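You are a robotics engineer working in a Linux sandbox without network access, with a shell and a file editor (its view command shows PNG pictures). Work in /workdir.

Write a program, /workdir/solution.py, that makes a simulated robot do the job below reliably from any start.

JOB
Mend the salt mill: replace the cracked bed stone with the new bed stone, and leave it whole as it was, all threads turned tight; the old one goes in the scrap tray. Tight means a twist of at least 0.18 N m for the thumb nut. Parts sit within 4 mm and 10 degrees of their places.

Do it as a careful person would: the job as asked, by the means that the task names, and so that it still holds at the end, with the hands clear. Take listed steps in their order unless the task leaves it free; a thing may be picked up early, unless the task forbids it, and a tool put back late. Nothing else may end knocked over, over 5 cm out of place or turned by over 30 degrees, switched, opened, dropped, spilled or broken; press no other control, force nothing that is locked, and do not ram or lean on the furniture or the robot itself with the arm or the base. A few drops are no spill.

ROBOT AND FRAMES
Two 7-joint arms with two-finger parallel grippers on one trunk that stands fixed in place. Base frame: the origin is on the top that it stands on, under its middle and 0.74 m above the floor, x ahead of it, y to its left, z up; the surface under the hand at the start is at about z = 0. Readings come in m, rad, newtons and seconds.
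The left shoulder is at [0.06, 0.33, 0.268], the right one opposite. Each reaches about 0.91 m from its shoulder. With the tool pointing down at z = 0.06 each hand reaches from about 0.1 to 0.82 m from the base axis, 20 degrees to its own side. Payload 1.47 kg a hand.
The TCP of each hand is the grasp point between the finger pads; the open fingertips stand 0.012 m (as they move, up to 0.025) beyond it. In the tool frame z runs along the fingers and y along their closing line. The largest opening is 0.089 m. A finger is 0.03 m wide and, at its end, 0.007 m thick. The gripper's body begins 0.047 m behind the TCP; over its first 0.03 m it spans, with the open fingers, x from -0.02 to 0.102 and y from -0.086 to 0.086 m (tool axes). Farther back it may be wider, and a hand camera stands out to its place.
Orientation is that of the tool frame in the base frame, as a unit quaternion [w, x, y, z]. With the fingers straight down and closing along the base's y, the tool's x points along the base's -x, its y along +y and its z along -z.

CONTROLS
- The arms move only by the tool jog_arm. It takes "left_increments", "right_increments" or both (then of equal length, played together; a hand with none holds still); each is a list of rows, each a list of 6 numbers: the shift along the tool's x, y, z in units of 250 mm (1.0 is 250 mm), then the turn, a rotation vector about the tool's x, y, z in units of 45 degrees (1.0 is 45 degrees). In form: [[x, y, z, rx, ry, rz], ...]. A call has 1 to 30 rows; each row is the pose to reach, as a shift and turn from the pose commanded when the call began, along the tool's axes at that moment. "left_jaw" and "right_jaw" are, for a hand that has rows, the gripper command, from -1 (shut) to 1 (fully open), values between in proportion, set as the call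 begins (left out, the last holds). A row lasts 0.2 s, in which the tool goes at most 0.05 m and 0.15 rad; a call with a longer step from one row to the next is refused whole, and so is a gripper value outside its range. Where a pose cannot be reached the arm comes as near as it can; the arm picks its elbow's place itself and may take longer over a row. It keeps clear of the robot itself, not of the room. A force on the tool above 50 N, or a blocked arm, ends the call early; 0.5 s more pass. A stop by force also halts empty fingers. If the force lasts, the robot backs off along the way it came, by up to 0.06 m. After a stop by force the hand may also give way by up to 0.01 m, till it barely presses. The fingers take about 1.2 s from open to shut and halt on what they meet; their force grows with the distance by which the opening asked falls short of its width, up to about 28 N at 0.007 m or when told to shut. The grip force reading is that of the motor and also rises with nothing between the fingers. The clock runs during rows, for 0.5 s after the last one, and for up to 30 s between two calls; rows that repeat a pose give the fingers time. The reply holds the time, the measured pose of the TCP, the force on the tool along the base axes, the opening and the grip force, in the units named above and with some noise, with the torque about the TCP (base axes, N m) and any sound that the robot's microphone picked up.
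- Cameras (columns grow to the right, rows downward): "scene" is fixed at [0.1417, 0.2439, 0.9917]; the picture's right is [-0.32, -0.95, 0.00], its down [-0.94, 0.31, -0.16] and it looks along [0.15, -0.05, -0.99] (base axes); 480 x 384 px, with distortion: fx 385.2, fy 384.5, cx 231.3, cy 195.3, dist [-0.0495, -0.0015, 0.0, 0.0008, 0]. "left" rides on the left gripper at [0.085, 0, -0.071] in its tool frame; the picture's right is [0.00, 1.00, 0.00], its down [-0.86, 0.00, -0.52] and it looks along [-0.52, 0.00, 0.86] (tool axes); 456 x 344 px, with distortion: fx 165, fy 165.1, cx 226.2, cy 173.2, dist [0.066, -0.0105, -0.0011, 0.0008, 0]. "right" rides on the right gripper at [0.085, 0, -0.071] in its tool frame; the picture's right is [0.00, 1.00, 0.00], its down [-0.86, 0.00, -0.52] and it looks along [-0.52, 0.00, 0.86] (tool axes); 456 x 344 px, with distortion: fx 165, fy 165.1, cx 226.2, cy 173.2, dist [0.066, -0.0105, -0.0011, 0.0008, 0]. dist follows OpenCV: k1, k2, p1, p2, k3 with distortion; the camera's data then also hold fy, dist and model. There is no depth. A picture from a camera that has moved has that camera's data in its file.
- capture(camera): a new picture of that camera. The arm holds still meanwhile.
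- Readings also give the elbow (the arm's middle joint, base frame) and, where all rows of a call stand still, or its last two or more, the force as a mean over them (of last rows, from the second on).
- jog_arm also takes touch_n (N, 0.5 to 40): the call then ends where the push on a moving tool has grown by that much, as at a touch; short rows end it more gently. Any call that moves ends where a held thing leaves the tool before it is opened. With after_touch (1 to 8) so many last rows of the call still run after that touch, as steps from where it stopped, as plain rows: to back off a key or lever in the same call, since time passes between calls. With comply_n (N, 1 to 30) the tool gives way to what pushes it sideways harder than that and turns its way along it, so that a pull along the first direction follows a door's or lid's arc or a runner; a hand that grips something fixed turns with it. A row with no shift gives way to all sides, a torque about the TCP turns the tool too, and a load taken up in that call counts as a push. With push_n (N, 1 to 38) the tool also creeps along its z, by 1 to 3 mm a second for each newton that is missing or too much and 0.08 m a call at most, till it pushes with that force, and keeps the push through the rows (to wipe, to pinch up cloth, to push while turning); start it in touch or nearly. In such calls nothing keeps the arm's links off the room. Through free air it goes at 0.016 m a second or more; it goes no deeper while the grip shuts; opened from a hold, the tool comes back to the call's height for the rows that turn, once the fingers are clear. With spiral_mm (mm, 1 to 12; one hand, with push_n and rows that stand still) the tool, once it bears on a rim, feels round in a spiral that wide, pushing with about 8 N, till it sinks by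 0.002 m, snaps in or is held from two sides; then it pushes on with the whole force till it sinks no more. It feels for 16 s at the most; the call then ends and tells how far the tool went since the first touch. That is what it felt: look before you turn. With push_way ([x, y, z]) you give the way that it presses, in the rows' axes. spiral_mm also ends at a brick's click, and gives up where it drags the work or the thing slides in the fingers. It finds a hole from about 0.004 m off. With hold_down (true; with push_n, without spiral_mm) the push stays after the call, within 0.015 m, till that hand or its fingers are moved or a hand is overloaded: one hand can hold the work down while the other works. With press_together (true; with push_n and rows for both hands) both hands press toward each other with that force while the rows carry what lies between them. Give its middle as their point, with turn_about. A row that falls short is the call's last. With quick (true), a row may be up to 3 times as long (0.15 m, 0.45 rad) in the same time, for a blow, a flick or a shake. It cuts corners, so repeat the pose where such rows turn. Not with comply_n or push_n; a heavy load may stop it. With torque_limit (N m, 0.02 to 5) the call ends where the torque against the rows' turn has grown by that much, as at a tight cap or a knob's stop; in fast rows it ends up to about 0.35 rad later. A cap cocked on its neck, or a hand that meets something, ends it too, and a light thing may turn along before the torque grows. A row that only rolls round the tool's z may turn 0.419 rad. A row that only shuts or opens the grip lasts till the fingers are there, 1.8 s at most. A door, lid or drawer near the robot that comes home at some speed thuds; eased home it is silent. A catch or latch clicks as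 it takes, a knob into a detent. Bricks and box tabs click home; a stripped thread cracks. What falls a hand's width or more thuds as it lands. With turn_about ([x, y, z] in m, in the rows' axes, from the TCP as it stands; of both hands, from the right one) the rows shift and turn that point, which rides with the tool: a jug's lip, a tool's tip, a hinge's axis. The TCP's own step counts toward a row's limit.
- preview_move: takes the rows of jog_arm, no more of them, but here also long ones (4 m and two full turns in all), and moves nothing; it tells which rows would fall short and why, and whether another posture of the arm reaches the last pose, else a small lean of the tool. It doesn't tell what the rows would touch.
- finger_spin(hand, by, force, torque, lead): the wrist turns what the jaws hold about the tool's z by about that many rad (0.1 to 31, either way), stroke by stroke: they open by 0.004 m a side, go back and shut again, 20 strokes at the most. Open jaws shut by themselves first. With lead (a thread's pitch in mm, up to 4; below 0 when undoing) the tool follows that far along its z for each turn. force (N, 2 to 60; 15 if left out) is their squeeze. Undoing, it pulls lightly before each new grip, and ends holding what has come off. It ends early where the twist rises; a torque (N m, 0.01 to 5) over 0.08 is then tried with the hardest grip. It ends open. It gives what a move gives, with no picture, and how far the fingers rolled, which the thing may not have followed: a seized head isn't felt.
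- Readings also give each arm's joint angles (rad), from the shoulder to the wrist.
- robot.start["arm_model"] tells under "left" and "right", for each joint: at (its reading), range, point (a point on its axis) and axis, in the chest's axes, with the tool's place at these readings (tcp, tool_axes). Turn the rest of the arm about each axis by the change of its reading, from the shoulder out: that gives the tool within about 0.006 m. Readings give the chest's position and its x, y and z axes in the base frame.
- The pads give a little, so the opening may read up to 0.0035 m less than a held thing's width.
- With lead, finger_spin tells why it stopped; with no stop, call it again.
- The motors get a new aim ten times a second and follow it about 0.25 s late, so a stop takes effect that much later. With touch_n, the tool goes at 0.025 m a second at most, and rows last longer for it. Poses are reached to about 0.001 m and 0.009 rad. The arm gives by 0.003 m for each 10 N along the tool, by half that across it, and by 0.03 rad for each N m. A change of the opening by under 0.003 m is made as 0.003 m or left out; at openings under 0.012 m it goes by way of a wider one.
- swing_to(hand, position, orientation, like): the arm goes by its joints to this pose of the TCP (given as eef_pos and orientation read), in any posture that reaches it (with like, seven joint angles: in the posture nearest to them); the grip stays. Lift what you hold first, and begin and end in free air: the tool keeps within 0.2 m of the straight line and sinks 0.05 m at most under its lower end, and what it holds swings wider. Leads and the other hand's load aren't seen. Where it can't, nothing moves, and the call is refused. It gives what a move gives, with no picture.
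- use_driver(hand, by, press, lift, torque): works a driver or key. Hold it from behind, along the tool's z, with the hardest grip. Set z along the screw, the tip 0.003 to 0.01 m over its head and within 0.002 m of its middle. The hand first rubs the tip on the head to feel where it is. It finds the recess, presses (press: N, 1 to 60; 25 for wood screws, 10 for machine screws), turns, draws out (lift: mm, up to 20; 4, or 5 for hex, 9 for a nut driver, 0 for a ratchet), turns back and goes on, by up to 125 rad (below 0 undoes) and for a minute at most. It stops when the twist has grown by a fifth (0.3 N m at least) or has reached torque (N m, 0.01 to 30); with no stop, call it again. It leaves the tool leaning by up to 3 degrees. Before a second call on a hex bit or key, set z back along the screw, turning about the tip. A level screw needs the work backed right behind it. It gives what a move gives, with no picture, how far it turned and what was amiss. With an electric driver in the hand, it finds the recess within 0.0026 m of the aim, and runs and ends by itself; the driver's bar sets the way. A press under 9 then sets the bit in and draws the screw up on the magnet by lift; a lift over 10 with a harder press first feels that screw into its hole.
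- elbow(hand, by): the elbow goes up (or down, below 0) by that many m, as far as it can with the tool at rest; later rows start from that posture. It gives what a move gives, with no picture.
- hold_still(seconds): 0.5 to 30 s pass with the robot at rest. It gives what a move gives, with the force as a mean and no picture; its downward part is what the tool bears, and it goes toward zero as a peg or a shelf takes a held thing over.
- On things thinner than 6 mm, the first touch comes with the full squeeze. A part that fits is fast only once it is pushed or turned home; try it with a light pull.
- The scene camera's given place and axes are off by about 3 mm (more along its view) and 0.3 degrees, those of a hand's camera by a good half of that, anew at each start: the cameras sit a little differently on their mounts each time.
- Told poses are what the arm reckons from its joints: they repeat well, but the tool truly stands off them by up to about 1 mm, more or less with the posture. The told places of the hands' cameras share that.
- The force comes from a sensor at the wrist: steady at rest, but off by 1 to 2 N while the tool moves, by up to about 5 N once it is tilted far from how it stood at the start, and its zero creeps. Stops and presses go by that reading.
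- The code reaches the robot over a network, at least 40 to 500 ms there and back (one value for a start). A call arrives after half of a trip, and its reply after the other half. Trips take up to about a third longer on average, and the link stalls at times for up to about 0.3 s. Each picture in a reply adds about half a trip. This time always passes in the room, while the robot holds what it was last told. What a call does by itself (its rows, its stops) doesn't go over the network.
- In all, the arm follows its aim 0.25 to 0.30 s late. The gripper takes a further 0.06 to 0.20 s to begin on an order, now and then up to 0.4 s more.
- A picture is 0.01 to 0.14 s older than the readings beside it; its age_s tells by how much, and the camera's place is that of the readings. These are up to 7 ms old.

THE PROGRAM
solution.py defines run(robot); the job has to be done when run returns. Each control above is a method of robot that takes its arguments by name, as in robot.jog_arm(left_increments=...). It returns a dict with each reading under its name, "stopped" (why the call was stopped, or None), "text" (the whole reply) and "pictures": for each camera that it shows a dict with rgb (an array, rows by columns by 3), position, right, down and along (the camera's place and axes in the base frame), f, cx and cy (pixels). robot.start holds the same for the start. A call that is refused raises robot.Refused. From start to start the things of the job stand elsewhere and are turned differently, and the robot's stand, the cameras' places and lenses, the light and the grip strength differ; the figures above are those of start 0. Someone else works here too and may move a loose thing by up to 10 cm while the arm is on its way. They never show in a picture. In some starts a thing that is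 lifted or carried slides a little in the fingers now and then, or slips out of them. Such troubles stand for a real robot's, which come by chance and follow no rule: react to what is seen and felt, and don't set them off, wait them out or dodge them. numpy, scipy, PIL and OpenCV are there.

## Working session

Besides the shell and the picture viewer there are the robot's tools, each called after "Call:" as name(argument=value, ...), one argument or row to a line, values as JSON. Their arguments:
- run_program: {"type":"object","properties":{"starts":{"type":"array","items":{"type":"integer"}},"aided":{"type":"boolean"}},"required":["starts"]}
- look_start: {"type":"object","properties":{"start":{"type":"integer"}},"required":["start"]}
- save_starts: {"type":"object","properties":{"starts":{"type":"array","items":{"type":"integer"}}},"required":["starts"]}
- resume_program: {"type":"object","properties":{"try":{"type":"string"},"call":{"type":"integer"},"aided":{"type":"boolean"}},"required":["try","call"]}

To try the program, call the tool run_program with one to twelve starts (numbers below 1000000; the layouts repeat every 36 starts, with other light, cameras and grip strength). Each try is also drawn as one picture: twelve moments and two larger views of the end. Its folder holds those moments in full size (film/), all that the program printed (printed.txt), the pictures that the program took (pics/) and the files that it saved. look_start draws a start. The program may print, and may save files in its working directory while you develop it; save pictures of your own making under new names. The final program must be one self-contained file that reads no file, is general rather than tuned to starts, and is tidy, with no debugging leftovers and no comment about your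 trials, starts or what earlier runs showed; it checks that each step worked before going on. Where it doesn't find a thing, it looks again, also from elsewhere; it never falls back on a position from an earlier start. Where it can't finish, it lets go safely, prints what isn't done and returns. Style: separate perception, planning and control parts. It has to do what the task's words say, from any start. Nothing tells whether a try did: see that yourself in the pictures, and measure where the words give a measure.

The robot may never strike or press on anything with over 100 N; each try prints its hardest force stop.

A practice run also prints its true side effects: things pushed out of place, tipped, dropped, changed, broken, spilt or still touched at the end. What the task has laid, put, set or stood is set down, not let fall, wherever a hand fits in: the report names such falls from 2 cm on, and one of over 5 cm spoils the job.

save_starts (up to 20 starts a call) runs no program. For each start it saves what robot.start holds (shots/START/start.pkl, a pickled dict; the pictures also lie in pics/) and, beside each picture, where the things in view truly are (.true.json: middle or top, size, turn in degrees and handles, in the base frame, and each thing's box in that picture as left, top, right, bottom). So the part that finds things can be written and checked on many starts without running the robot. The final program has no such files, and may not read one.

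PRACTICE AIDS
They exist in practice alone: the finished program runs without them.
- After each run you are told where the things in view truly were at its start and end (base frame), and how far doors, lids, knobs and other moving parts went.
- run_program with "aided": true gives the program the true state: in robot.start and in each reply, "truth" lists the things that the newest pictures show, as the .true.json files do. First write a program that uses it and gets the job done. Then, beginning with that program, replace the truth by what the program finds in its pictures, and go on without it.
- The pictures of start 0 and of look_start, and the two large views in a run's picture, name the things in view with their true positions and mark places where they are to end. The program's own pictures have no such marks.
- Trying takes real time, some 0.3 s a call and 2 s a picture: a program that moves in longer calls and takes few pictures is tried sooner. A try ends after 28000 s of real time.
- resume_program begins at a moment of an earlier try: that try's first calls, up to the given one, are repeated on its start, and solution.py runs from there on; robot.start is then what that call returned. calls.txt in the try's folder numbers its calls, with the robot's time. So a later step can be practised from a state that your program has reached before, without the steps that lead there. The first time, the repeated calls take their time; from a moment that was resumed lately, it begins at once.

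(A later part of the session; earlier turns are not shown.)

View /workdir/dev/v.png

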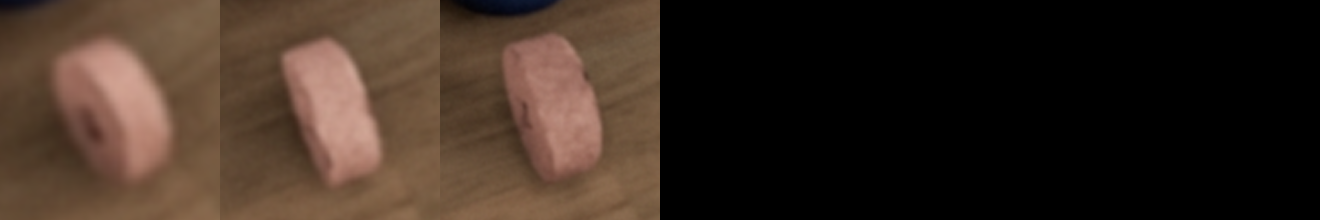

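```bash
cd /workdir; wc -l src/*.py; ls runs | tail -8; cat src/a_head.py
```

```text
  135 src/a_head.py
  537 src/b_see.py
  411 src/c_plan.py
  649 src/d_control.py
 1732 total
030_start100
030_start101
030_start102
030_start103
031_start101
032_start101
033_start101
034_start101
"""Mend the salt mill: strip it, scrap the cracked bed stone, fit the new one and rebuild it.

Lengths are in metres and angles in radians, in the robot's base frame.
A *place* is (x, y, z, yaw, pitch, roll): the middle of a thing's underside, and how it is turned.
A *pose* of a hand is (x, y, z, yaw, tilt): its TCP, the bearing that its camera looks along,
and how far it leans away from the camera's side.
"""
from collections import namedtuple
from contextlib import suppress
from dataclasses import dataclass
from functools import partial
from itertools import chain, islice, product

import cv2
import numpy as np
from scipy.linalg import block_diag
from scipy.spatial.transform import Rotation

# =============================================================================================
# The things of the job, and geometry that all parts share
# =============================================================================================


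@dataclass(frozen=True)
class Part:
    """A loose part of the mill, and how the fingers take it."""
    name: str
    radius: float        # of its round body
    height: float
    seat: float          # height of its underside on the mill
    width: float         # between the pads
    opening: float       # of the fingers on their way to it
    grip_up: float       # TCP over its underside
    grip_ahead: float = 0.0
    tilt: float = 0.0    # bed stones lie too deep for an upright hand: its palm would meet the spindle
    fits: int = 0        # in how many turns it goes on the spindle; 0 for any

    @property
    def hover(self):
        """The TCP's height where ways begin and end: the part clears the spindle, and a stretched arm still reaches."""
        return min(0.14 + self.grip_up, 0.176)

    @property
    def footprint(self):
        """The radius of table that it takes up round its middle."""
        return 0.05 if self is CRANK else self.radius

    @property
    def barrel(self):
        """The middle and the radius of a round piece that it can be taken by however it lies."""
        if self is CRANK:
            return np.array([KNOB_REACH, 0.0, 0.022]), KNOB_RADIUS
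        return np.array([0.0, 0.0, {NUT: 0.0107, HOPPER: 0.025}.get(self, self.height / 2)]), self.radius

    @property
    def balls(self):
        """Balls (x, y, z, radius) in its own frame that stand for it while it is carried."""
        return [(0.0, 0.0, self.radius, self.radius)] + [(KNOB_REACH, 0.0, 0.019, 0.018)] * (self is CRANK)


NUT = Part('thumb nut', 0.014, 0.016, 0.100, 0.0275, 0.046, 0.0270)
CRANK = Part('crank', 0.012, 0.012, 0.088, 0.014, 0.036, 0.0270, grip_ahead=0.031, fits=1)
HOPPER = Part('hopper', 0.0385, 0.061, 0.026, 0.077, 0.0888, 0.048)
RUNNER = Part('runner stone', 0.0275, 0.020, 0.046, 0.055, 0.072, 0.027, fits=4)
OLD_STONE = Part('cracked bed stone', 0.028, 0.020, 0.026, 0.056, 0.072, 0.0343, 0.005, np.radians(35))
NEW_STONE = Part('new bed stone', 0.028, 0.020, 0.026, 0.056, 0.072, 0.0343, 0.005, np.radians(35))

SPINDLE_TOP = 0.116
THREAD_LENGTH, PITCH = 0.006, 0.001
KNOB_REACH, KNOB_RADIUS, KNOB_TOP = 0.070, 0.011, 0.036     # from the underside of the crank's hub
BASE_HALF, BASE_TOP = 0.052, 0.026
PLATE_HALF, PLATE_TOP = (0.075, 0.060), 0.006
TRAY_HALF, TRAY_RIM, TRAY_FLOOR = 0.060, 0.020, 0.004
LEAFLET_HALF, LEAFLET_HIGH, LEAFLET_LEAN, LEAFLET_DEEP = 0.21, 0.265, 0.148, 0.193
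FULL_OPENING = 0.0888
LEVEL = 0.12               # a part that leans by less counts as upright


def wrap(angle):
    return (angle + np.pi) % (2 * np.pi) - np.pi


def turn_z(angle):
    """Rotation matrices about the vertical."""
    c, s = np.cos(angle), np.sin(angle)
    o = np.zeros_like(c)
    return np.stack([c, -s, o, s, c, o, o, o, o + 1], -1).reshape(np.shape(c) + (3, 3))


def axes_of(place):
    return Rotation.from_euler('ZYX', place[..., 3:]).as_matrix()


def place_of(position, axes):
    return np.r_[position, Rotation.from_matrix(axes).as_euler('ZYX')]


def placed(points, place):
    """Where a thing's own points are when it stands at a place, or at each of many."""
    return points @ np.swapaxes(axes_of(place), -1, -2) + place[..., None, :3]


def lean_of(place):
    """The angle between a thing's own up and the vertical."""
    return np.arccos(np.cos(place[4]) * np.cos(place[5]))


def attitude(pose):
    """The tool's axes, as columns, for hand poses."""
    pose = np.asarray(pose, float)
    c, s = np.cos(pose[..., 4]), np.sin(pose[..., 4])
    o = np.zeros_like(c)
    lean = np.stack([-c, o, -s, o, o + 1, o, s, o, -c], -1).reshape(np.shape(c) + (3, 3))
    return turn_z(pose[..., 3]) @ lean


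def pose_of(position, axes):
    """The hand pose for a TCP and the tool's axes."""
    yaw = np.arctan2(-axes[0, 1], axes[1, 1])
    fingers = axes[:, 2] @ turn_z(yaw)
    return np.r_[position, yaw, np.arctan2(-fingers[0], -fingers[2])]


def at_height(pose, z):
    """A copy of poses or places with another z."""
    moved = np.array(pose, float)
    moved[..., 2] = z
    return moved


def fingertip(gap):
    """How far the fingertips stand beyond the TCP: the fingers swing on links."""
    return np.sqrt(0.055 ** 2 - (gap / 2 - 0.0089) ** 2) - 0.030
```

```bash
cd /workdir; cat src/b_see.py
```

```text
# =============================================================================================
# Perception: models of the things, and where they stand in the pictures
# =============================================================================================

# Tones are (warm, rosy, light), on scales that shade hardly changes. Each colour is a tone and
# its spread, reckoned from the table's tone in the same picture, which takes out any cast.
TONE_AXES = np.float32([[0.6, 0.8, 1 / 3], [0.2, -1.4, 1 / 3], [-0.8, 0.6, 1 / 3]])
OAK = 0.5, 0.03
COLOURS = {
    'table': ((0.0, 0.0, -0.1), (0.06, 0.04, 0.5)),
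    'beech': ((0.26, -0.01, 0.0), (0.09, 0.04, 0.6)),
    'walnut': ((0.22, 0.04, -0.65), (0.12, 0.04, 0.4)),
    'black': ((-0.25, 0.04, -1.9), (0.3, 0.1, 0.4)),
    'blue': ((-1.15, 0.08, -0.45), (0.3, 0.08, 0.5)),
    'brass': ((0.85, -0.45, -0.1), (0.22, 0.17, 0.8)),
    'red': ((0.5, 0.85, -0.45), (0.25, 0.22, 0.6)),
    'pink': ((-0.07, 0.27, 0.4), (0.1, 0.07, 0.5)),
    'white': ((-0.5, -0.01, 0.5), (0.11, 0.05, 0.6)),
}


def lathe(profile, colours, sides=32, at=(0.0, 0.0)):
    """Rings of corners along a profile of (radius, z) in mm that runs outward below and inward on top, and their colours.

    A radius below 0 is the half width of a square; a colour of '-' is not known.
    """
    angles = (np.arange(sides) + 0.5 * (sides == 4)) * 2 * np.pi / sides
    circle = np.column_stack([np.cos(angles), np.sin(angles)])
    square = -circle / np.abs(circle).max(1, keepdims=True)
    rings = [np.c_[at + (square if np.min(size) < 0 else circle) * size, np.full(sides, z)] for size, z in profile]
    return np.array(rings) / 1000, np.resize(colours.split(), len(rings) - 1)


def block(half, bottom, top, colours, at=(0.0, 0.0)):
    return lathe([(0, bottom), (-np.array(half), bottom), (-np.array(half), top), (0, top)], colours, 4, at)


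def loft(rings, colours):
    """A closed body through rings of corners."""
    rings = np.array(rings, float)
    first, last = np.broadcast_to(rings[[0, -1]].mean(1, keepdims=True), rings[[0, -1]].shape)
    return np.array([first, *rings, last]), np.resize(colours.split(), len(rings) + 1)


class Shape:
    """A thing's surface: flat facets of one colour each, marks along their edges, and specks spread over them."""

    def __init__(self, spacing, main_colour, *bodies):
        self.spacing, self.main_colour, self.bodies = spacing, main_colour, bodies
        corners, colours, edges = [], [], []
        for rings, paints in bodies:
            after = np.roll(rings, -1, 1)
            facet = sum(map(len, corners)) + np.arange(rings[1:, :, 0].size).reshape(len(rings) - 1, -1)
            corners.append(np.stack([rings[:-1], after[:-1], after[1:], rings[1:]], 2).reshape(-1, 4, 3))
            colours += list(np.repeat(paints, rings.shape[1]))
            first = 0 if np.allclose(rings[0], rings[-1]) else 1
            for edge in ((rings[:-1], rings[1:], facet, np.roll(facet, 1, 1)),
                         (rings[first:-1], after[first:-1], facet[first:], np.roll(facet, 1, 0)[first:])):
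                edges += zip(*(chain(*column) for column in edge))
        self.corners, colours = np.concatenate(corners), np.array(colours)
        self.middle = (self.corners.min((0, 1)) + self.corners.max((0, 1))) / 2
        normals = np.cross(self.corners[:, 2] - self.corners[:, 0], self.corners[:, 3] - self.corners[:, 1])
        areas = np.linalg.norm(normals, axis=1)
        self.normals = normals / areas[:, None]
        self.depths = np.sum(self.corners[:, 0] * self.normals, 1)

        marks = [(start + (end - start) * (k + 0.5) / count, (end - start) / count, (one, other))
                 for start, end, one, other in edges
                 for count in [int(np.ceil(np.linalg.norm(end - start) / spacing))] for k in range(count)]
        self.marks, self.runs, self.beside = map(np.array, zip(*marks))
        self.creased = np.prod(self.normals[self.beside], 1).sum(1) < 0.86

        chance = np.random.default_rng(0)
        self.specks = {}           # for each colour: points that lie in the open, and their facets
        for colour in sorted(set(colours) - {'-'}):
            shares = areas * (colours == colour)
            facets = chance.choice(len(areas), 200, p=shares / shares.sum())
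            points = np.einsum('nk,nki->ni', chance.dirichlet([0.8] * 4, len(facets)), self.corners[facets])
            eyes = points + self.normals[facets] + [0, 0, 2.0 * (colour == 'black')]
            bare = (k for k in range(len(facets)) if not self.hides(np.zeros(6), eyes[k], points[k, None])[0])
            bare = list(islice(bare, 60 if colour == main_colour else 24))
            self.specks[colour] = points[bare], facets[bare]
        one, other = self.normals[self.beside.T]
        halo, sight = self.marks + 2 * spacing * (one + other), one - other        # points just off its silhouettes
        rim = chance.permutation(np.flatnonzero(self.creased & np.all(colours[self.beside] == main_colour, 1)))
        rim = (k for k in rim if not self.hides(np.zeros(6), halo[k] + sight[k], halo[k, None] - sight[k])[0])
        rim = list(islice(rim, 80 * (main_colour != 'table')))
        self.halo = halo[rim], self.beside[rim]

    def raised(self, z):
        return [(rings + [0, 0, z], colours) for rings, colours in self.bodies]

    def facing(self, places, eye, facets=slice(None)):
        own_eye = np.einsum('...i,...ij->...j', eye - places[..., :3], axes_of(places))
        return np.tensordot(own_eye, self.normals[facets], (-1, -1)) > self.depths[facets]

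    def hides(self, place, eye, points):
        """Whether it stands between the eye and each of the points."""
        front, axes = self.facing(place, eye), axes_of(place)
        rays, corners = (points - eye) @ axes, self.corners[front] - (eye - place[:3]) @ axes
        rays *= 1 - 0.001 / np.linalg.norm(rays, axis=1, keepdims=True)
        hit = rays @ self.normals[front].T < np.sum(corners[:, 0] * self.normals[front], 1)
        for side in np.cross(corners, np.roll(corners, -1, 1)).transpose(1, 2, 0):
            hit &= rays @ side <= 0
        return hit.any(1)


def bed_stone(colour, hole):
    return Shape(0.004, colour, lathe([(8.5, 0), (28, 0), (28, 20), (8.5, 20), (8.5, 0)], f'{colour} ' * 3 + hole))


def leaflet():
    """Its printed face, known by its white border and by the bare table in front of it."""
    profile = [(0, 0), (0, 0.001), (LEAFLET_HIGH, LEAFLET_LEAN + 0.001), (LEAFLET_HIGH, LEAFLET_LEAN)]
    shape = Shape(0.015, 'white', loft([[(x, y, z) for z, x in profile] for y in (LEAFLET_HALF, -LEAFLET_HALF)], 'white'))
    front = np.full(len(shape.marks), shape.normals[:, 0].argmin())
    border = np.flatnonzero(np.any(shape.beside == front[:, None], 1))
    inset = np.resize([0.97, 0.92, 0.8], len(border))[:, None]
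    apron = np.column_stack([np.resize([-0.008, -0.018, -0.03], 30), np.linspace(-1, 1, 30) * LEAFLET_HALF, np.zeros(30)])
    shape.specks = {'white': (shape.middle + inset * (shape.marks[border] - shape.middle), front[border]), 'table': (apron, front[:30])}
    shape.halo = shape.middle + (2.05 - inset) * (shape.marks[border] - shape.middle), shape.beside[border]
    return shape


SHAPES = {
    NUT: Shape(0.003, 'brass', lathe([(2.7, 0), (7, 0), (7, 5.5), (13.8, 5.5), (13.8, 16), (2.7, 16), (2.7, 0)],
                                     'brass ' * 5 + '-', 24)),
    CRANK: Shape(0.004, 'black', lathe([(-4.65, 0), (12, 0), (12, 11.2), (-4.65, 11.2), (-4.65, 0)], 'black ' * 3 + '-', 24),
                 block((33.5, 7), 2, 8, 'black', (43.5, 0)),
                 lathe([(0, 8), (8, 8), (11, 14), (11, 30), (7, 36), (0, 36)], 'red', 16, (70, 0))),
    HOPPER: Shape(0.007, 'beech', lathe([(34.5, 0), (38.5, 0), (38.5, 44.7), (28.1, 50.2), (28.2, 61), (24.5, 61),
                                         (12.5, 44.6), (34.5, 42), (34.5, 0)], 'beech ' * 6 + '- -')),
    RUNNER: Shape(0.004, 'pink', lathe([(-6.2, 0), (27.4, 0.5), (27.6, 18.7), (-8.3, 20), (-6, 17), (-6.2, 0)], 'pink ' * 4 + '-')),
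    OLD_STONE: bed_stone('table', 'black'),
    NEW_STONE: bed_stone('white', '-'),
}
BASE = Shape(0.005, 'blue', block((75, 60), 0, 6, '- walnut -'), block((52, 52), 6, 25, '- blue blue'))
MILL = Shape(0.007, 'blue', *BASE.bodies, *chain(*(SHAPES[part].raised(part.seat) for part in (HOPPER, CRANK, NUT))))
TRAY = Shape(0.008, 'white', lathe([(0, 0), (-55, 0), (-60, 20), (-56.7, 20), (-51, 4), (0, 4)], 'white', 4))
LEAFLET = leaflet()


def fingers(gap):
    """Both fingers and the palm, in the tool's frame."""
    half, tip = gap / 2, fingertip(gap)
    levels = [(-0.056, 0.004, 0.050, 0.02), (tip - 0.048, half + 0.002, half + 0.028, 0.016),
              (tip - 0.032, half, half + 0.015, 0.016), (tip + 0.001, half, half + 0.008, 0.016)]
    finger = np.array([[(x, inner, z), (x, outer, z), (-x, outer, z), (-x, inner, z)] for z, inner, outer, x in levels])
    return Shape(1.0, '-', loft(finger, '-'), loft(finger * [-1, -1, 1], '-'), block((28, 70), -120, -47, '-'))


Edges = namedtuple('Edges', 'marks pixels normals offsets lengths strengths')


class View:
    """A picture, the camera that took it, and what of the robot stands in its way."""
    COARSE = 4                     # pixels in a cell of a mask

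    def __init__(self, picture, error, balls, hand=None, held=None):
        self.told = np.array(picture['position']), np.column_stack([picture[axis] for axis in ('right', 'down', 'along')])
        self.error = error         # of the camera's mount: a shift and a turn in its own axes, shared by all its views
        self.focal = np.array([picture['f'], picture.get('fy', picture['f'])])
        self.centre, self.warp = np.array([picture['cx'], picture['cy']]), np.array(picture.get('dist', np.zeros(5)))
        self.balls = balls[np.linalg.norm(balls[:, :3] - self.eye, axis=1) > (0.2 if hand else 0.0)]
        self.hand, self.held = ([shape_and_place] if shape_and_place else [] for shape_and_place in (hand, held))
        rgb = np.float32(picture['rgb'])
        self.size = np.array(rgb.shape[1::-1])
        self.ground = self.ground_points()
        self.contrasts = rgb @ (TONE_AXES * np.float32([2.0, 2.0, 1.0]))
        rgb = cv2.GaussianBlur(rgb, (0, 0), 0.7)
        self.tones = np.log((rgb + 8) / (310 - rgb)) @ TONE_AXES
        self.tones -= self.table_tone()
        self.likenesses = {}

    @property
    def eye(self):
        position, axes = self.told
        return position + axes @ self.error[:3]

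    def pixels(self, points, error=None):
        """Where points show in the picture; far outside of it if they are not in front."""
        position, axes = self.told
        error = self.error if error is None else error
        turned = axes @ Rotation.from_rotvec(error[3:]).as_matrix()
        x, y, z = turned.T @ (points.reshape(-1, 3) - position - axes @ error[:3]).T
        x, y = np.clip([x, y] / np.maximum(z, 1e-4), -1.7, 1.7)
        k1, k2, p1, p2, k3 = self.warp
        square = x * x + y * y
        gain = 1 + square * (k1 + square * (k2 + square * k3)) + 2 * (p1 * y + p2 * x)
        pixels = np.stack([x * gain + p2 * square, y * gain + p1 * square], -1) * self.focal + self.centre
        return pixels.reshape(points.shape[:-1] + (2,))

    def ground_points(self):
        """Where the ray of each cell of the picture meets the table's plane, or ends far off."""
        position, axes = self.told
        cells = np.stack(np.meshgrid(*(np.arange(self.COARSE / 2, size, self.COARSE) for size in self.size)), -1)
        rays = cv2.undistortPoints(((cells - self.centre) / self.focal).reshape(-1, 1, 2), np.eye(3), self.warp)
        rays = np.insert(rays.reshape(cells.shape), 2, 1.0, axis=2) @ axes.T
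        return position + rays * position[2] / np.maximum(-rays[..., 2:], position[2] / 3)

    def shows(self, points, others=()):
        """Whether each of the points is in the picture, and hidden neither by the robot nor by the other things."""
        pixels, rays = self.pixels(points), points - self.eye
        shown = np.all((pixels > 1) & (pixels < self.size - 2), 1)
        length = np.linalg.norm(rays, axis=1, keepdims=True)
        centres = self.balls[:, :3] - self.eye
        along = np.clip(rays / length @ centres.T, 0, length)
        shown &= np.all(np.sum(centres ** 2, 1) - along ** 2 > (self.balls[:, 3] + 0.005) ** 2, 1)
        for shape, place in chain(self.hand, others):
            shown[shown] = ~shape.hides(place, self.eye, points[shown])
        return shown

    def mask(self, others=()):
        """1 for the pixels that show neither the robot nor the other things."""
        cells = self.shows(self.ground.reshape(-1, 3), others).reshape(self.ground.shape[:2])
        return cv2.resize(np.float32(cells), tuple(self.size))

    @staticmethod
    def sample(image, pixels):
        if not pixels.size:
            return np.zeros(pixels.shape[:-1] + image.shape[2:])
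        column = np.float32(pixels).reshape(len(pixels), -1, 2)
        return cv2.remap(image, column, None, cv2.INTER_LINEAR).reshape(pixels.shape[:-1] + image.shape[2:])

    def table_tone(self):
        """The commonest oak-like tone where the table's plane shows."""
        points = self.ground.reshape(-1, 3)
        points = points[self.shows(points) & (np.linalg.norm(points, axis=1) < 1.0)]
        tone = np.array([*OAK, -0.6])
        for spread in (0.12, 0.08, 0.06, 0.06) if len(points) > 100 else ():
            tones = self.sample(self.tones, self.pixels(points))
            weights = np.exp(-0.5 * np.sum(((tones - tone) / [spread, spread, 0.7]) ** 2, 1))
            tone = (weights @ tones + 10 * tone) / (weights.sum() + 10)
        return tone

    def likeness(self, colour):
        """For each pixel, from 0 to 1: how far it has this colour rather than the table's, white or any other."""
        if colour not in self.likenesses:
            odds = {name: np.exp(-0.5 * np.sum(((self.tones - tone) / spread) ** 2, 2))
                    for name in {colour, 'table', 'white'} for tone, spread in np.float32([COLOURS[name]])}
            self.likenesses[colour] = odds[colour] / (sum(odds.values()) + 0.02)
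        return self.likenesses[colour]

    def resemblance(self, shape, places, mask):
        """For many places, from -1 to 1: how far a shape's colours show there, and stop at its silhouette."""
        def mean(image, points, counted):
            return np.sum(counted * self.sample(image * mask, self.pixels(placed(points, places))), 1) / (counted.sum(1) + 0.5)
        inside = [mean(self.likeness(colour) - 0.3, points, shape.facing(places, self.eye, facets))
                  for colour, (points, facets) in shape.specks.items()]
        weights = [2.0 if colour == shape.main_colour else 1.0 for colour in shape.specks]
        points, facets = shape.halo
        outside = 1.5 * mean(self.likeness(shape.main_colour), points, shape.facing(places, self.eye, facets).sum(2) == 1)
        return np.average(inside, 0, weights) - outside
< truncated lines 254-282 >
...t]
        return Edges(shape.marks[marks], pixels + offsets[:, None] * normals, normals, offsets, lengths, strengths)


def fit(shape, place, slack, views, others=(), reaches=(5, 3, 2, 2), mount_slack=np.zeros((0, 6))):
    """Moves a shape from a place till its outline lies on the views' edges.

    slack: rows of the likely changes of the place. With mount_slack, the error of the camera's mount is found too.
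    """
    changes, start = block_diag(slack, mount_slack), np.r_[place, np.zeros(6)]
    amounts = np.zeros(len(changes))
    for reach in reaches:
        state = start + amounts @ changes
        rows = [np.zeros((0, len(changes) + 2))]
        for view in views:
            edges = view.edges(shape, state[:6], reach, others)
            if edges:
                pixels = np.array([view.pixels(placed(edges.marks, state[:6] + nudge[:6]), view.error + nudge[6:])
                                   for nudge in (np.zeros(12), *changes / 100)])
                slopes = 100 * np.sum((pixels[1:] - pixels[0]) * edges.normals, 2)
                rows.append(np.column_stack([*slopes, edges.offsets, edges.strengths * np.minimum(edges.lengths / 4, 1)]))
        slopes, offsets, trust = np.split(np.vstack(rows), [-2, -1], 1)
        step = np.zeros((len(changes), 1))
        for scale in np.array([0.8, 0.5, 0.35, 0.25, 0.25]) * reach:
            weighted = slopes * trust / (1 + ((offsets - slopes @ step) / scale) ** 2) ** 2
            step = np.linalg.solve(weighted.T @ slopes + np.eye(len(changes)), weighted.T @ offsets - amounts[:, None])
        amounts += step[:, 0]
        views[0].error += step[:, 0] @ changes[:, 6:]
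    return place + amounts @ changes[:, :6]


def evidence(shape, place, views, others):
    """From 0 to 1, how well the views bear a place out: the shape must show, lie on edges, and stand out in its colour."""
    shown, found, length, inside, outside = 0.0, 0.0, 10.0, [], []
    for view in views:
        edges = view.edges(shape, place, 4, others)
        specks, facets = shape.specks[shape.main_colour]
        specks, halo = placed(specks[shape.facing(place, view.eye, facets)], place), placed(shape.halo[0], place)
        if edges is None or not len(specks):
            continue
        found += (edges.strengths * np.exp(-0.5 * (edges.offsets / 2) ** 2)) @ edges.lengths
        length += edges.lengths.sum()
        shown += np.mean(view.shows(specks, others))
        specks = specks[view.shows(specks, [(shape, place), *others])]
        halo = halo[view.shows(halo, others) & ~shape.hides(place, view.eye, 2 * halo - view.eye)]
        inside += list(view.sample(view.likeness(shape.main_colour), view.pixels(specks)))
        outside += list(view.sample(view.likeness(shape.main_colour), view.pixels(halo)))
    contrast = sum(inside) / (len(inside) + 1) - sum(outside) / (len(outside) + 1)
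    return found / length * min(1.0, shown / 0.7) * min(1.0, contrast / 0.65)


def guesses(shape, places, views, others, count=4):
    """Yields the few places, each near one of those given, where the views most resemble a shape."""
    masks = [view.mask(others) for view in views]

    def scores(places):
        return np.concatenate([sum(view.resemblance(shape, some, mask) for view, mask in zip(views, masks))
                               for some in np.array_split(places, len(places) // 2000 + 1)])

    def middles(places):
        return placed(shape.middle[None], places)[:, 0]
    chance, merit = np.random.default_rng(0), scores(places) if len(places) else np.zeros(1)
    for _ in range(count):
        if merit.max() <= 0:
            return
        best = places[merit.argmax(), None]
        merit[np.linalg.norm(middles(places) - middles(best), axis=1) < 4 * shape.spacing] = 0
        for shift, turn, quarters in ((1.0, 0.2, 4), (0.6, 0.1, 1), (0.3, 0.05, 1)):
            trials = np.tile(best, (300, 1))
            trials[1:, 3] += chance.normal(0, turn, 299) + chance.integers(quarters, size=299) * np.pi / 2
            trials[:, :3] += middles(best) - middles(trials)
            trials[1:, :2] += chance.normal(0, shift * shape.spacing, (299, 2))
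            best = trials[scores(trials).argmax(), None]
        yield best[0]


def spread(shape, middle, radius, views, turns):
    """Places on the table round a middle, in each of the turns, where some view shows the shape's colour."""
    step = 1.6 * shape.spacing
    offsets = np.moveaxis(np.mgrid[-radius:radius:step, -radius:radius:step, 0:1], 0, -1)[:, :, 0]
    points = offsets + [*middle[:2], shape.specks[shape.main_colour][0][:, 2].mean()]
    colour = np.max([view.sample(view.likeness(shape.main_colour), view.pixels(points)) for view in views], 0)
    points = points[(cv2.blur(colour, (7, 7)) > 0.12) & (np.linalg.norm(offsets, axis=2) < radius)]
    return np.vstack([np.c_[points[:, :2], np.zeros((len(points), 4))] + resting(shape, turn) for turn in turns])


def resting(shape, turn):
    """The place of a shape that lies on the table so turned, with its middle over the origin."""
    place = np.r_[0.0, 0.0, 0.0, turn]
    place[:3] -= *placed(shape.middle[None], place)[0, :2], placed(shape.corners[:, 0], place)[:, 2].min()
    return place


def yaws(count, symmetry=1, roll=0.0):
    return [(yaw, 0.0, roll) for yaw in np.arange(count) * 2 * np.pi / count / symmetry]


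class Eyes:
    """Finds the things of the room in views."""
    LIKELY, SURE = 0.5, 0.62       # evidence
    ON_GROUND = np.diag([0.008, 0.008, 0, 0.1, 0, 0])
    ON_SPINDLE = np.diag([0.0005, 0.0005, 0.004, 0.1, 0, 0])
    ANYHOW = np.diag([0.005, 0.005, 0.005, 0.15, 0.15, 0.15])
    MOUNT_SLACK = np.diag([0.002] * 3 + [0.004] * 3)
    WORK_AREA = np.array([0.2, 0.0]), 0.75
    GAUGE = Shape(0.004, 'blue', *BASE.bodies, *SHAPES[NUT].raised(NUT.seat))      # what has no play on the mill
    TURNS = {LEAFLET: yaws(30), MILL: yaws(4, 4), TRAY: yaws(3, 4), SHAPES[CRANK]: yaws(18)}

    def __init__(self, room):
        self.room = room
        self.errors = {camera: np.zeros(6) for camera in ('scene', 'left', 'right')}

    def things(self, views, *but):
        """The shapes and places of what may hide a thing that is sought."""
        room = self.room
        known = [(LEAFLET, room.leaflet), (BASE, room.mill), (TRAY, room.tray), *views[-1].held]
        known += [(SHAPES[part], place) for part, place in room.places.items()]
        but += (BASE, *(SHAPES[part] for part in room.places if room.is_mounted(part))) if MILL in but else ()
        return [(shape, place) for shape, place in known if place is not None and shape not in but]

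    def best(self, shape, places, slack, views, least=LIKELY):
        """Fits a shape from each of the places, then from round the best. Gives the fit that is borne out best, or None."""
        others, nudges = self.things(views, shape), slack[slack.any(1)] / 2
        for _ in range(2):
            fits = [fit(shape, place, slack, views, others) for place in places]
            merits = [evidence(shape, place, views, others) for place in fits]
            if max(merits, default=0) < least / 2:
                return None
            best = fits[np.argmax(merits)]
            places = [best, *(best + nudges), *(best - nudges)]
        return best if max(merits) > least else None

    def guess(self, shape, turns, views, area):
        places = spread(shape, *area, views, turns)
        if shape in SHAPES.values():
            places[:, 2] += self.room.ground(placed(shape.middle[None], places)[:, 0])
        return guesses(shape, places, views, [thing for thing in self.things(views, shape) if thing[0] not in (BASE, TRAY)], 6)

    def seek(self, shape, views, area=WORK_AREA, least=SURE):
        """An upright thing anywhere in an area."""
        return self.best(shape, self.guess(shape, self.TURNS.get(shape, yaws(1)), views, area), self.ON_GROUND, views, least)

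    def follow(self, shape, views, expected):
        """An upright thing where it is expected, or else as far from there as someone may have moved it."""
        place = self.best(shape, [expected], self.ON_GROUND, views, self.SURE)
        return self.seek(shape, views, (expected, 0.16), self.LIKELY) if place is None else place

    # ---- the room ---------------------------------------------------------------------------

    def put_mill(self, place):
        self.room.mill = place
        self.room.places.update({part: at_height(place, part.seat) for part in (NUT, CRANK, HOPPER, RUNNER, OLD_STONE)})

    def survey(self, views):
        """Looks for all things that are not known yet; tells whether all now are."""
        room = self.room
        if room.leaflet is None:
            room.leaflet = self.seek(LEAFLET, views)
        if room.mill is None and (mill := self.seek(MILL, views)) is not None:
            self.put_mill(mill)
        if room.tray is None:
            room.tray = self.seek(TRAY, views)
        if NEW_STONE not in room.places and (stone := self.seek(SHAPES[NEW_STONE], views)) is not None:
            room.places[NEW_STONE] = stone
        return all(place is not None for place in (room.leaflet, room.mill, room.tray, room.places.get(NEW_STONE)))

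    def calibrate(self, views):
        """Measures the whole mill, and the mount of a hand's camera, in its close views from all sides."""
        room = self.room
        others = [(SHAPES[part], room.places[part]) for part in (HOPPER, CRANK)] + self.things(views, MILL)
        views[0].error[:] = 0
        mill = fit(self.GAUGE, room.mill, self.ON_GROUND, views, others, (6, 4, 3, 2, 2), self.MOUNT_SLACK)
        if evidence(MILL, mill, views, self.things(views, MILL)) < self.SURE:
            return False
        self.put_mill(mill)
        return True

    def bareness(self, views, middle, radius):
        """A grid of points on the table, and how far each looks like bare table: NaN where no view shows it."""
        points = np.moveaxis(np.mgrid[-radius:radius:0.006, -radius:radius:0.006, 0:1], 0, -1)[:, :, 0] + [*middle[:2], 0]
        shown = [view.shows(points.reshape(-1, 3), self.things([view])).reshape(points.shape[:2])
                 for view in views]
        table = [view.sample(cv2.blur(view.likeness('table'), (3, 3)), view.pixels(points)) for view in views]
        return points, np.sum(np.multiply(shown, table), 0) / np.where(np.any(shown, 0), np.sum(shown, 0), np.nan)

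    def bare_table(self, views):
        """Points (x, y, and the radius of bare table round them) about the mill."""
        points, bareness = self.bareness(views, self.room.mill, 0.6)
        bare = cv2.medianBlur(np.uint8(bareness > 0.25), 5)
        points[..., 2] = 0.006 * cv2.distanceTransform(np.pad(bare, 1), cv2.DIST_L2, 5)[1:-1, 1:-1]
        return points[::2, ::2].reshape(-1, 3)

    def is_bare(self, view, middle, radius):
        points, bareness = self.bareness([view], middle, radius + 0.012)
        covered = cv2.medianBlur(np.uint8(bareness < 0.12), 5)
        return not np.any(covered[np.linalg.norm(points[..., :2] - middle[:2], axis=2) < radius])

    # ---- parts ------------------------------------------------------------------------------

    def find(self, part, view, expected):
        """An upright part, on the spindle or on the ground."""
        if self.room.is_on_axis(expected):
            return self.best(SHAPES[part], [np.r_[self.room.mill[:2], expected[2:4], 0, 0]], self.ON_SPINDLE, [view])
        place = self.follow(SHAPES[part], [view], np.r_[expected[:2], self.room.ground(expected[:3]), expected[3], 0, 0])
        if place is None or part is CRANK:
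            return place
        return self.turned(part, np.r_[place[:3], expected[3], 0, 0], view)

    def find_fallen(self, part, view, near, radius=0.16):
        """A part that may lie anyhow: back on the spindle, on any of its sides, or leaning on something."""
        shape, mill, views = SHAPES[part], self.room.mill, [view]
        others = self.things(views, shape)
        turns = near[3] + np.arange(36 if part is CRANK else 1) * np.pi / 18
        hung = [np.r_[mill[:2], z, yaw, 0, 0] for z in np.arange(part.seat, SPINDLE_TOP - 0.008, 0.008) for yaw in turns]
        found = [self.best(shape, hung, self.ON_SPINDLE, views, 0.3)]
        turns = [turn for roll in ([0, 1, -1] if part is CRANK else [0, 1, 2])
                 for turn in yaws(24 if part is CRANK or roll == 1 else 1, roll=roll * np.pi / 2)]
        middles = []
        for guess in self.guess(shape, turns[::3] + turns[-1:], views, (near, radius)):
            middle = placed(shape.middle[None], guess)[0]
            if len(middles) < 3 and all(np.linalg.norm(middle - other) > part.footprint for other in middles):
                middles.append(middle)
                found.append(self.best(shape, self.lying(shape, turns, view, middle), self.ON_GROUND, views, 0.3))
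        found = [place for place in found if place is not None]
        merits = [evidence(shape, place, views, others) for place in found]
        return found[np.argmax(merits)] if max(merits, default=0) > self.LIKELY else None

    def lying(self, shape, turns, view, middle):
        """Yields, for each of the turns, about where a shape would lie near a middle."""
        others = self.things([view], shape)
        mask = view.mask([thing for thing in others if thing[0] not in (BASE, TRAY)])
        offsets = np.mgrid[-3:4, -3:4, :1, :1, :1, :1].reshape(6, -1).T * shape.spacing * 0.7
        for turn in turns:
            places = resting(shape, turn) + np.r_[middle[:2], self.room.ground(middle), 0, 0, 0] + offsets
            yield fit(shape, places[view.resemblance(shape, places, mask).argmax()], self.ON_GROUND, [view], others, (9, 7))

    def turned(self, part, place, view):
        """The runner stone's place with the turn that its square hole shows. Round parts show none."""
        if part is not RUNNER:
            return place
        turns, others = np.outer(np.arange(12) * np.pi / 24, np.eye(6)[3]), self.things([view], SHAPES[part])
        merits = [evidence(SHAPES[part], place + turn, [view], others) for turn in turns]
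        return place + np.eye(6)[3] * np.angle(merits @ np.exp(4j * turns[:, 3])) / 4

    def find_held(self, part, view, expected, yaw):
        """A part in the fingers. They centre it between them; otherwise it may have slid and tipped."""
        shape, (ahead, across, _) = SHAPES[part], turn_z(yaw).T
        pitch = np.cos(yaw - expected[3]), -np.sin(yaw - expected[3])
        slack = block_diag([0.003 * ahead, 0.0006 * across, [0, 0, 0.003]], [[0.02 * bool(part.fits)]], [0.1 * np.array(pitch)])
        others = self.things([view], shape)
        place = fit(shape, expected, slack, [view], others, (10, 7, 4, 3))
        if lean_of(place) < LEVEL:
            place = fit(shape, np.r_[place[:4], 0, 0], slack[:-1] / 2, [view], others, (3, 2, 2))
        return self.turned(part, place, view) if evidence(shape, place, [view], others) > 0.4 else None
```

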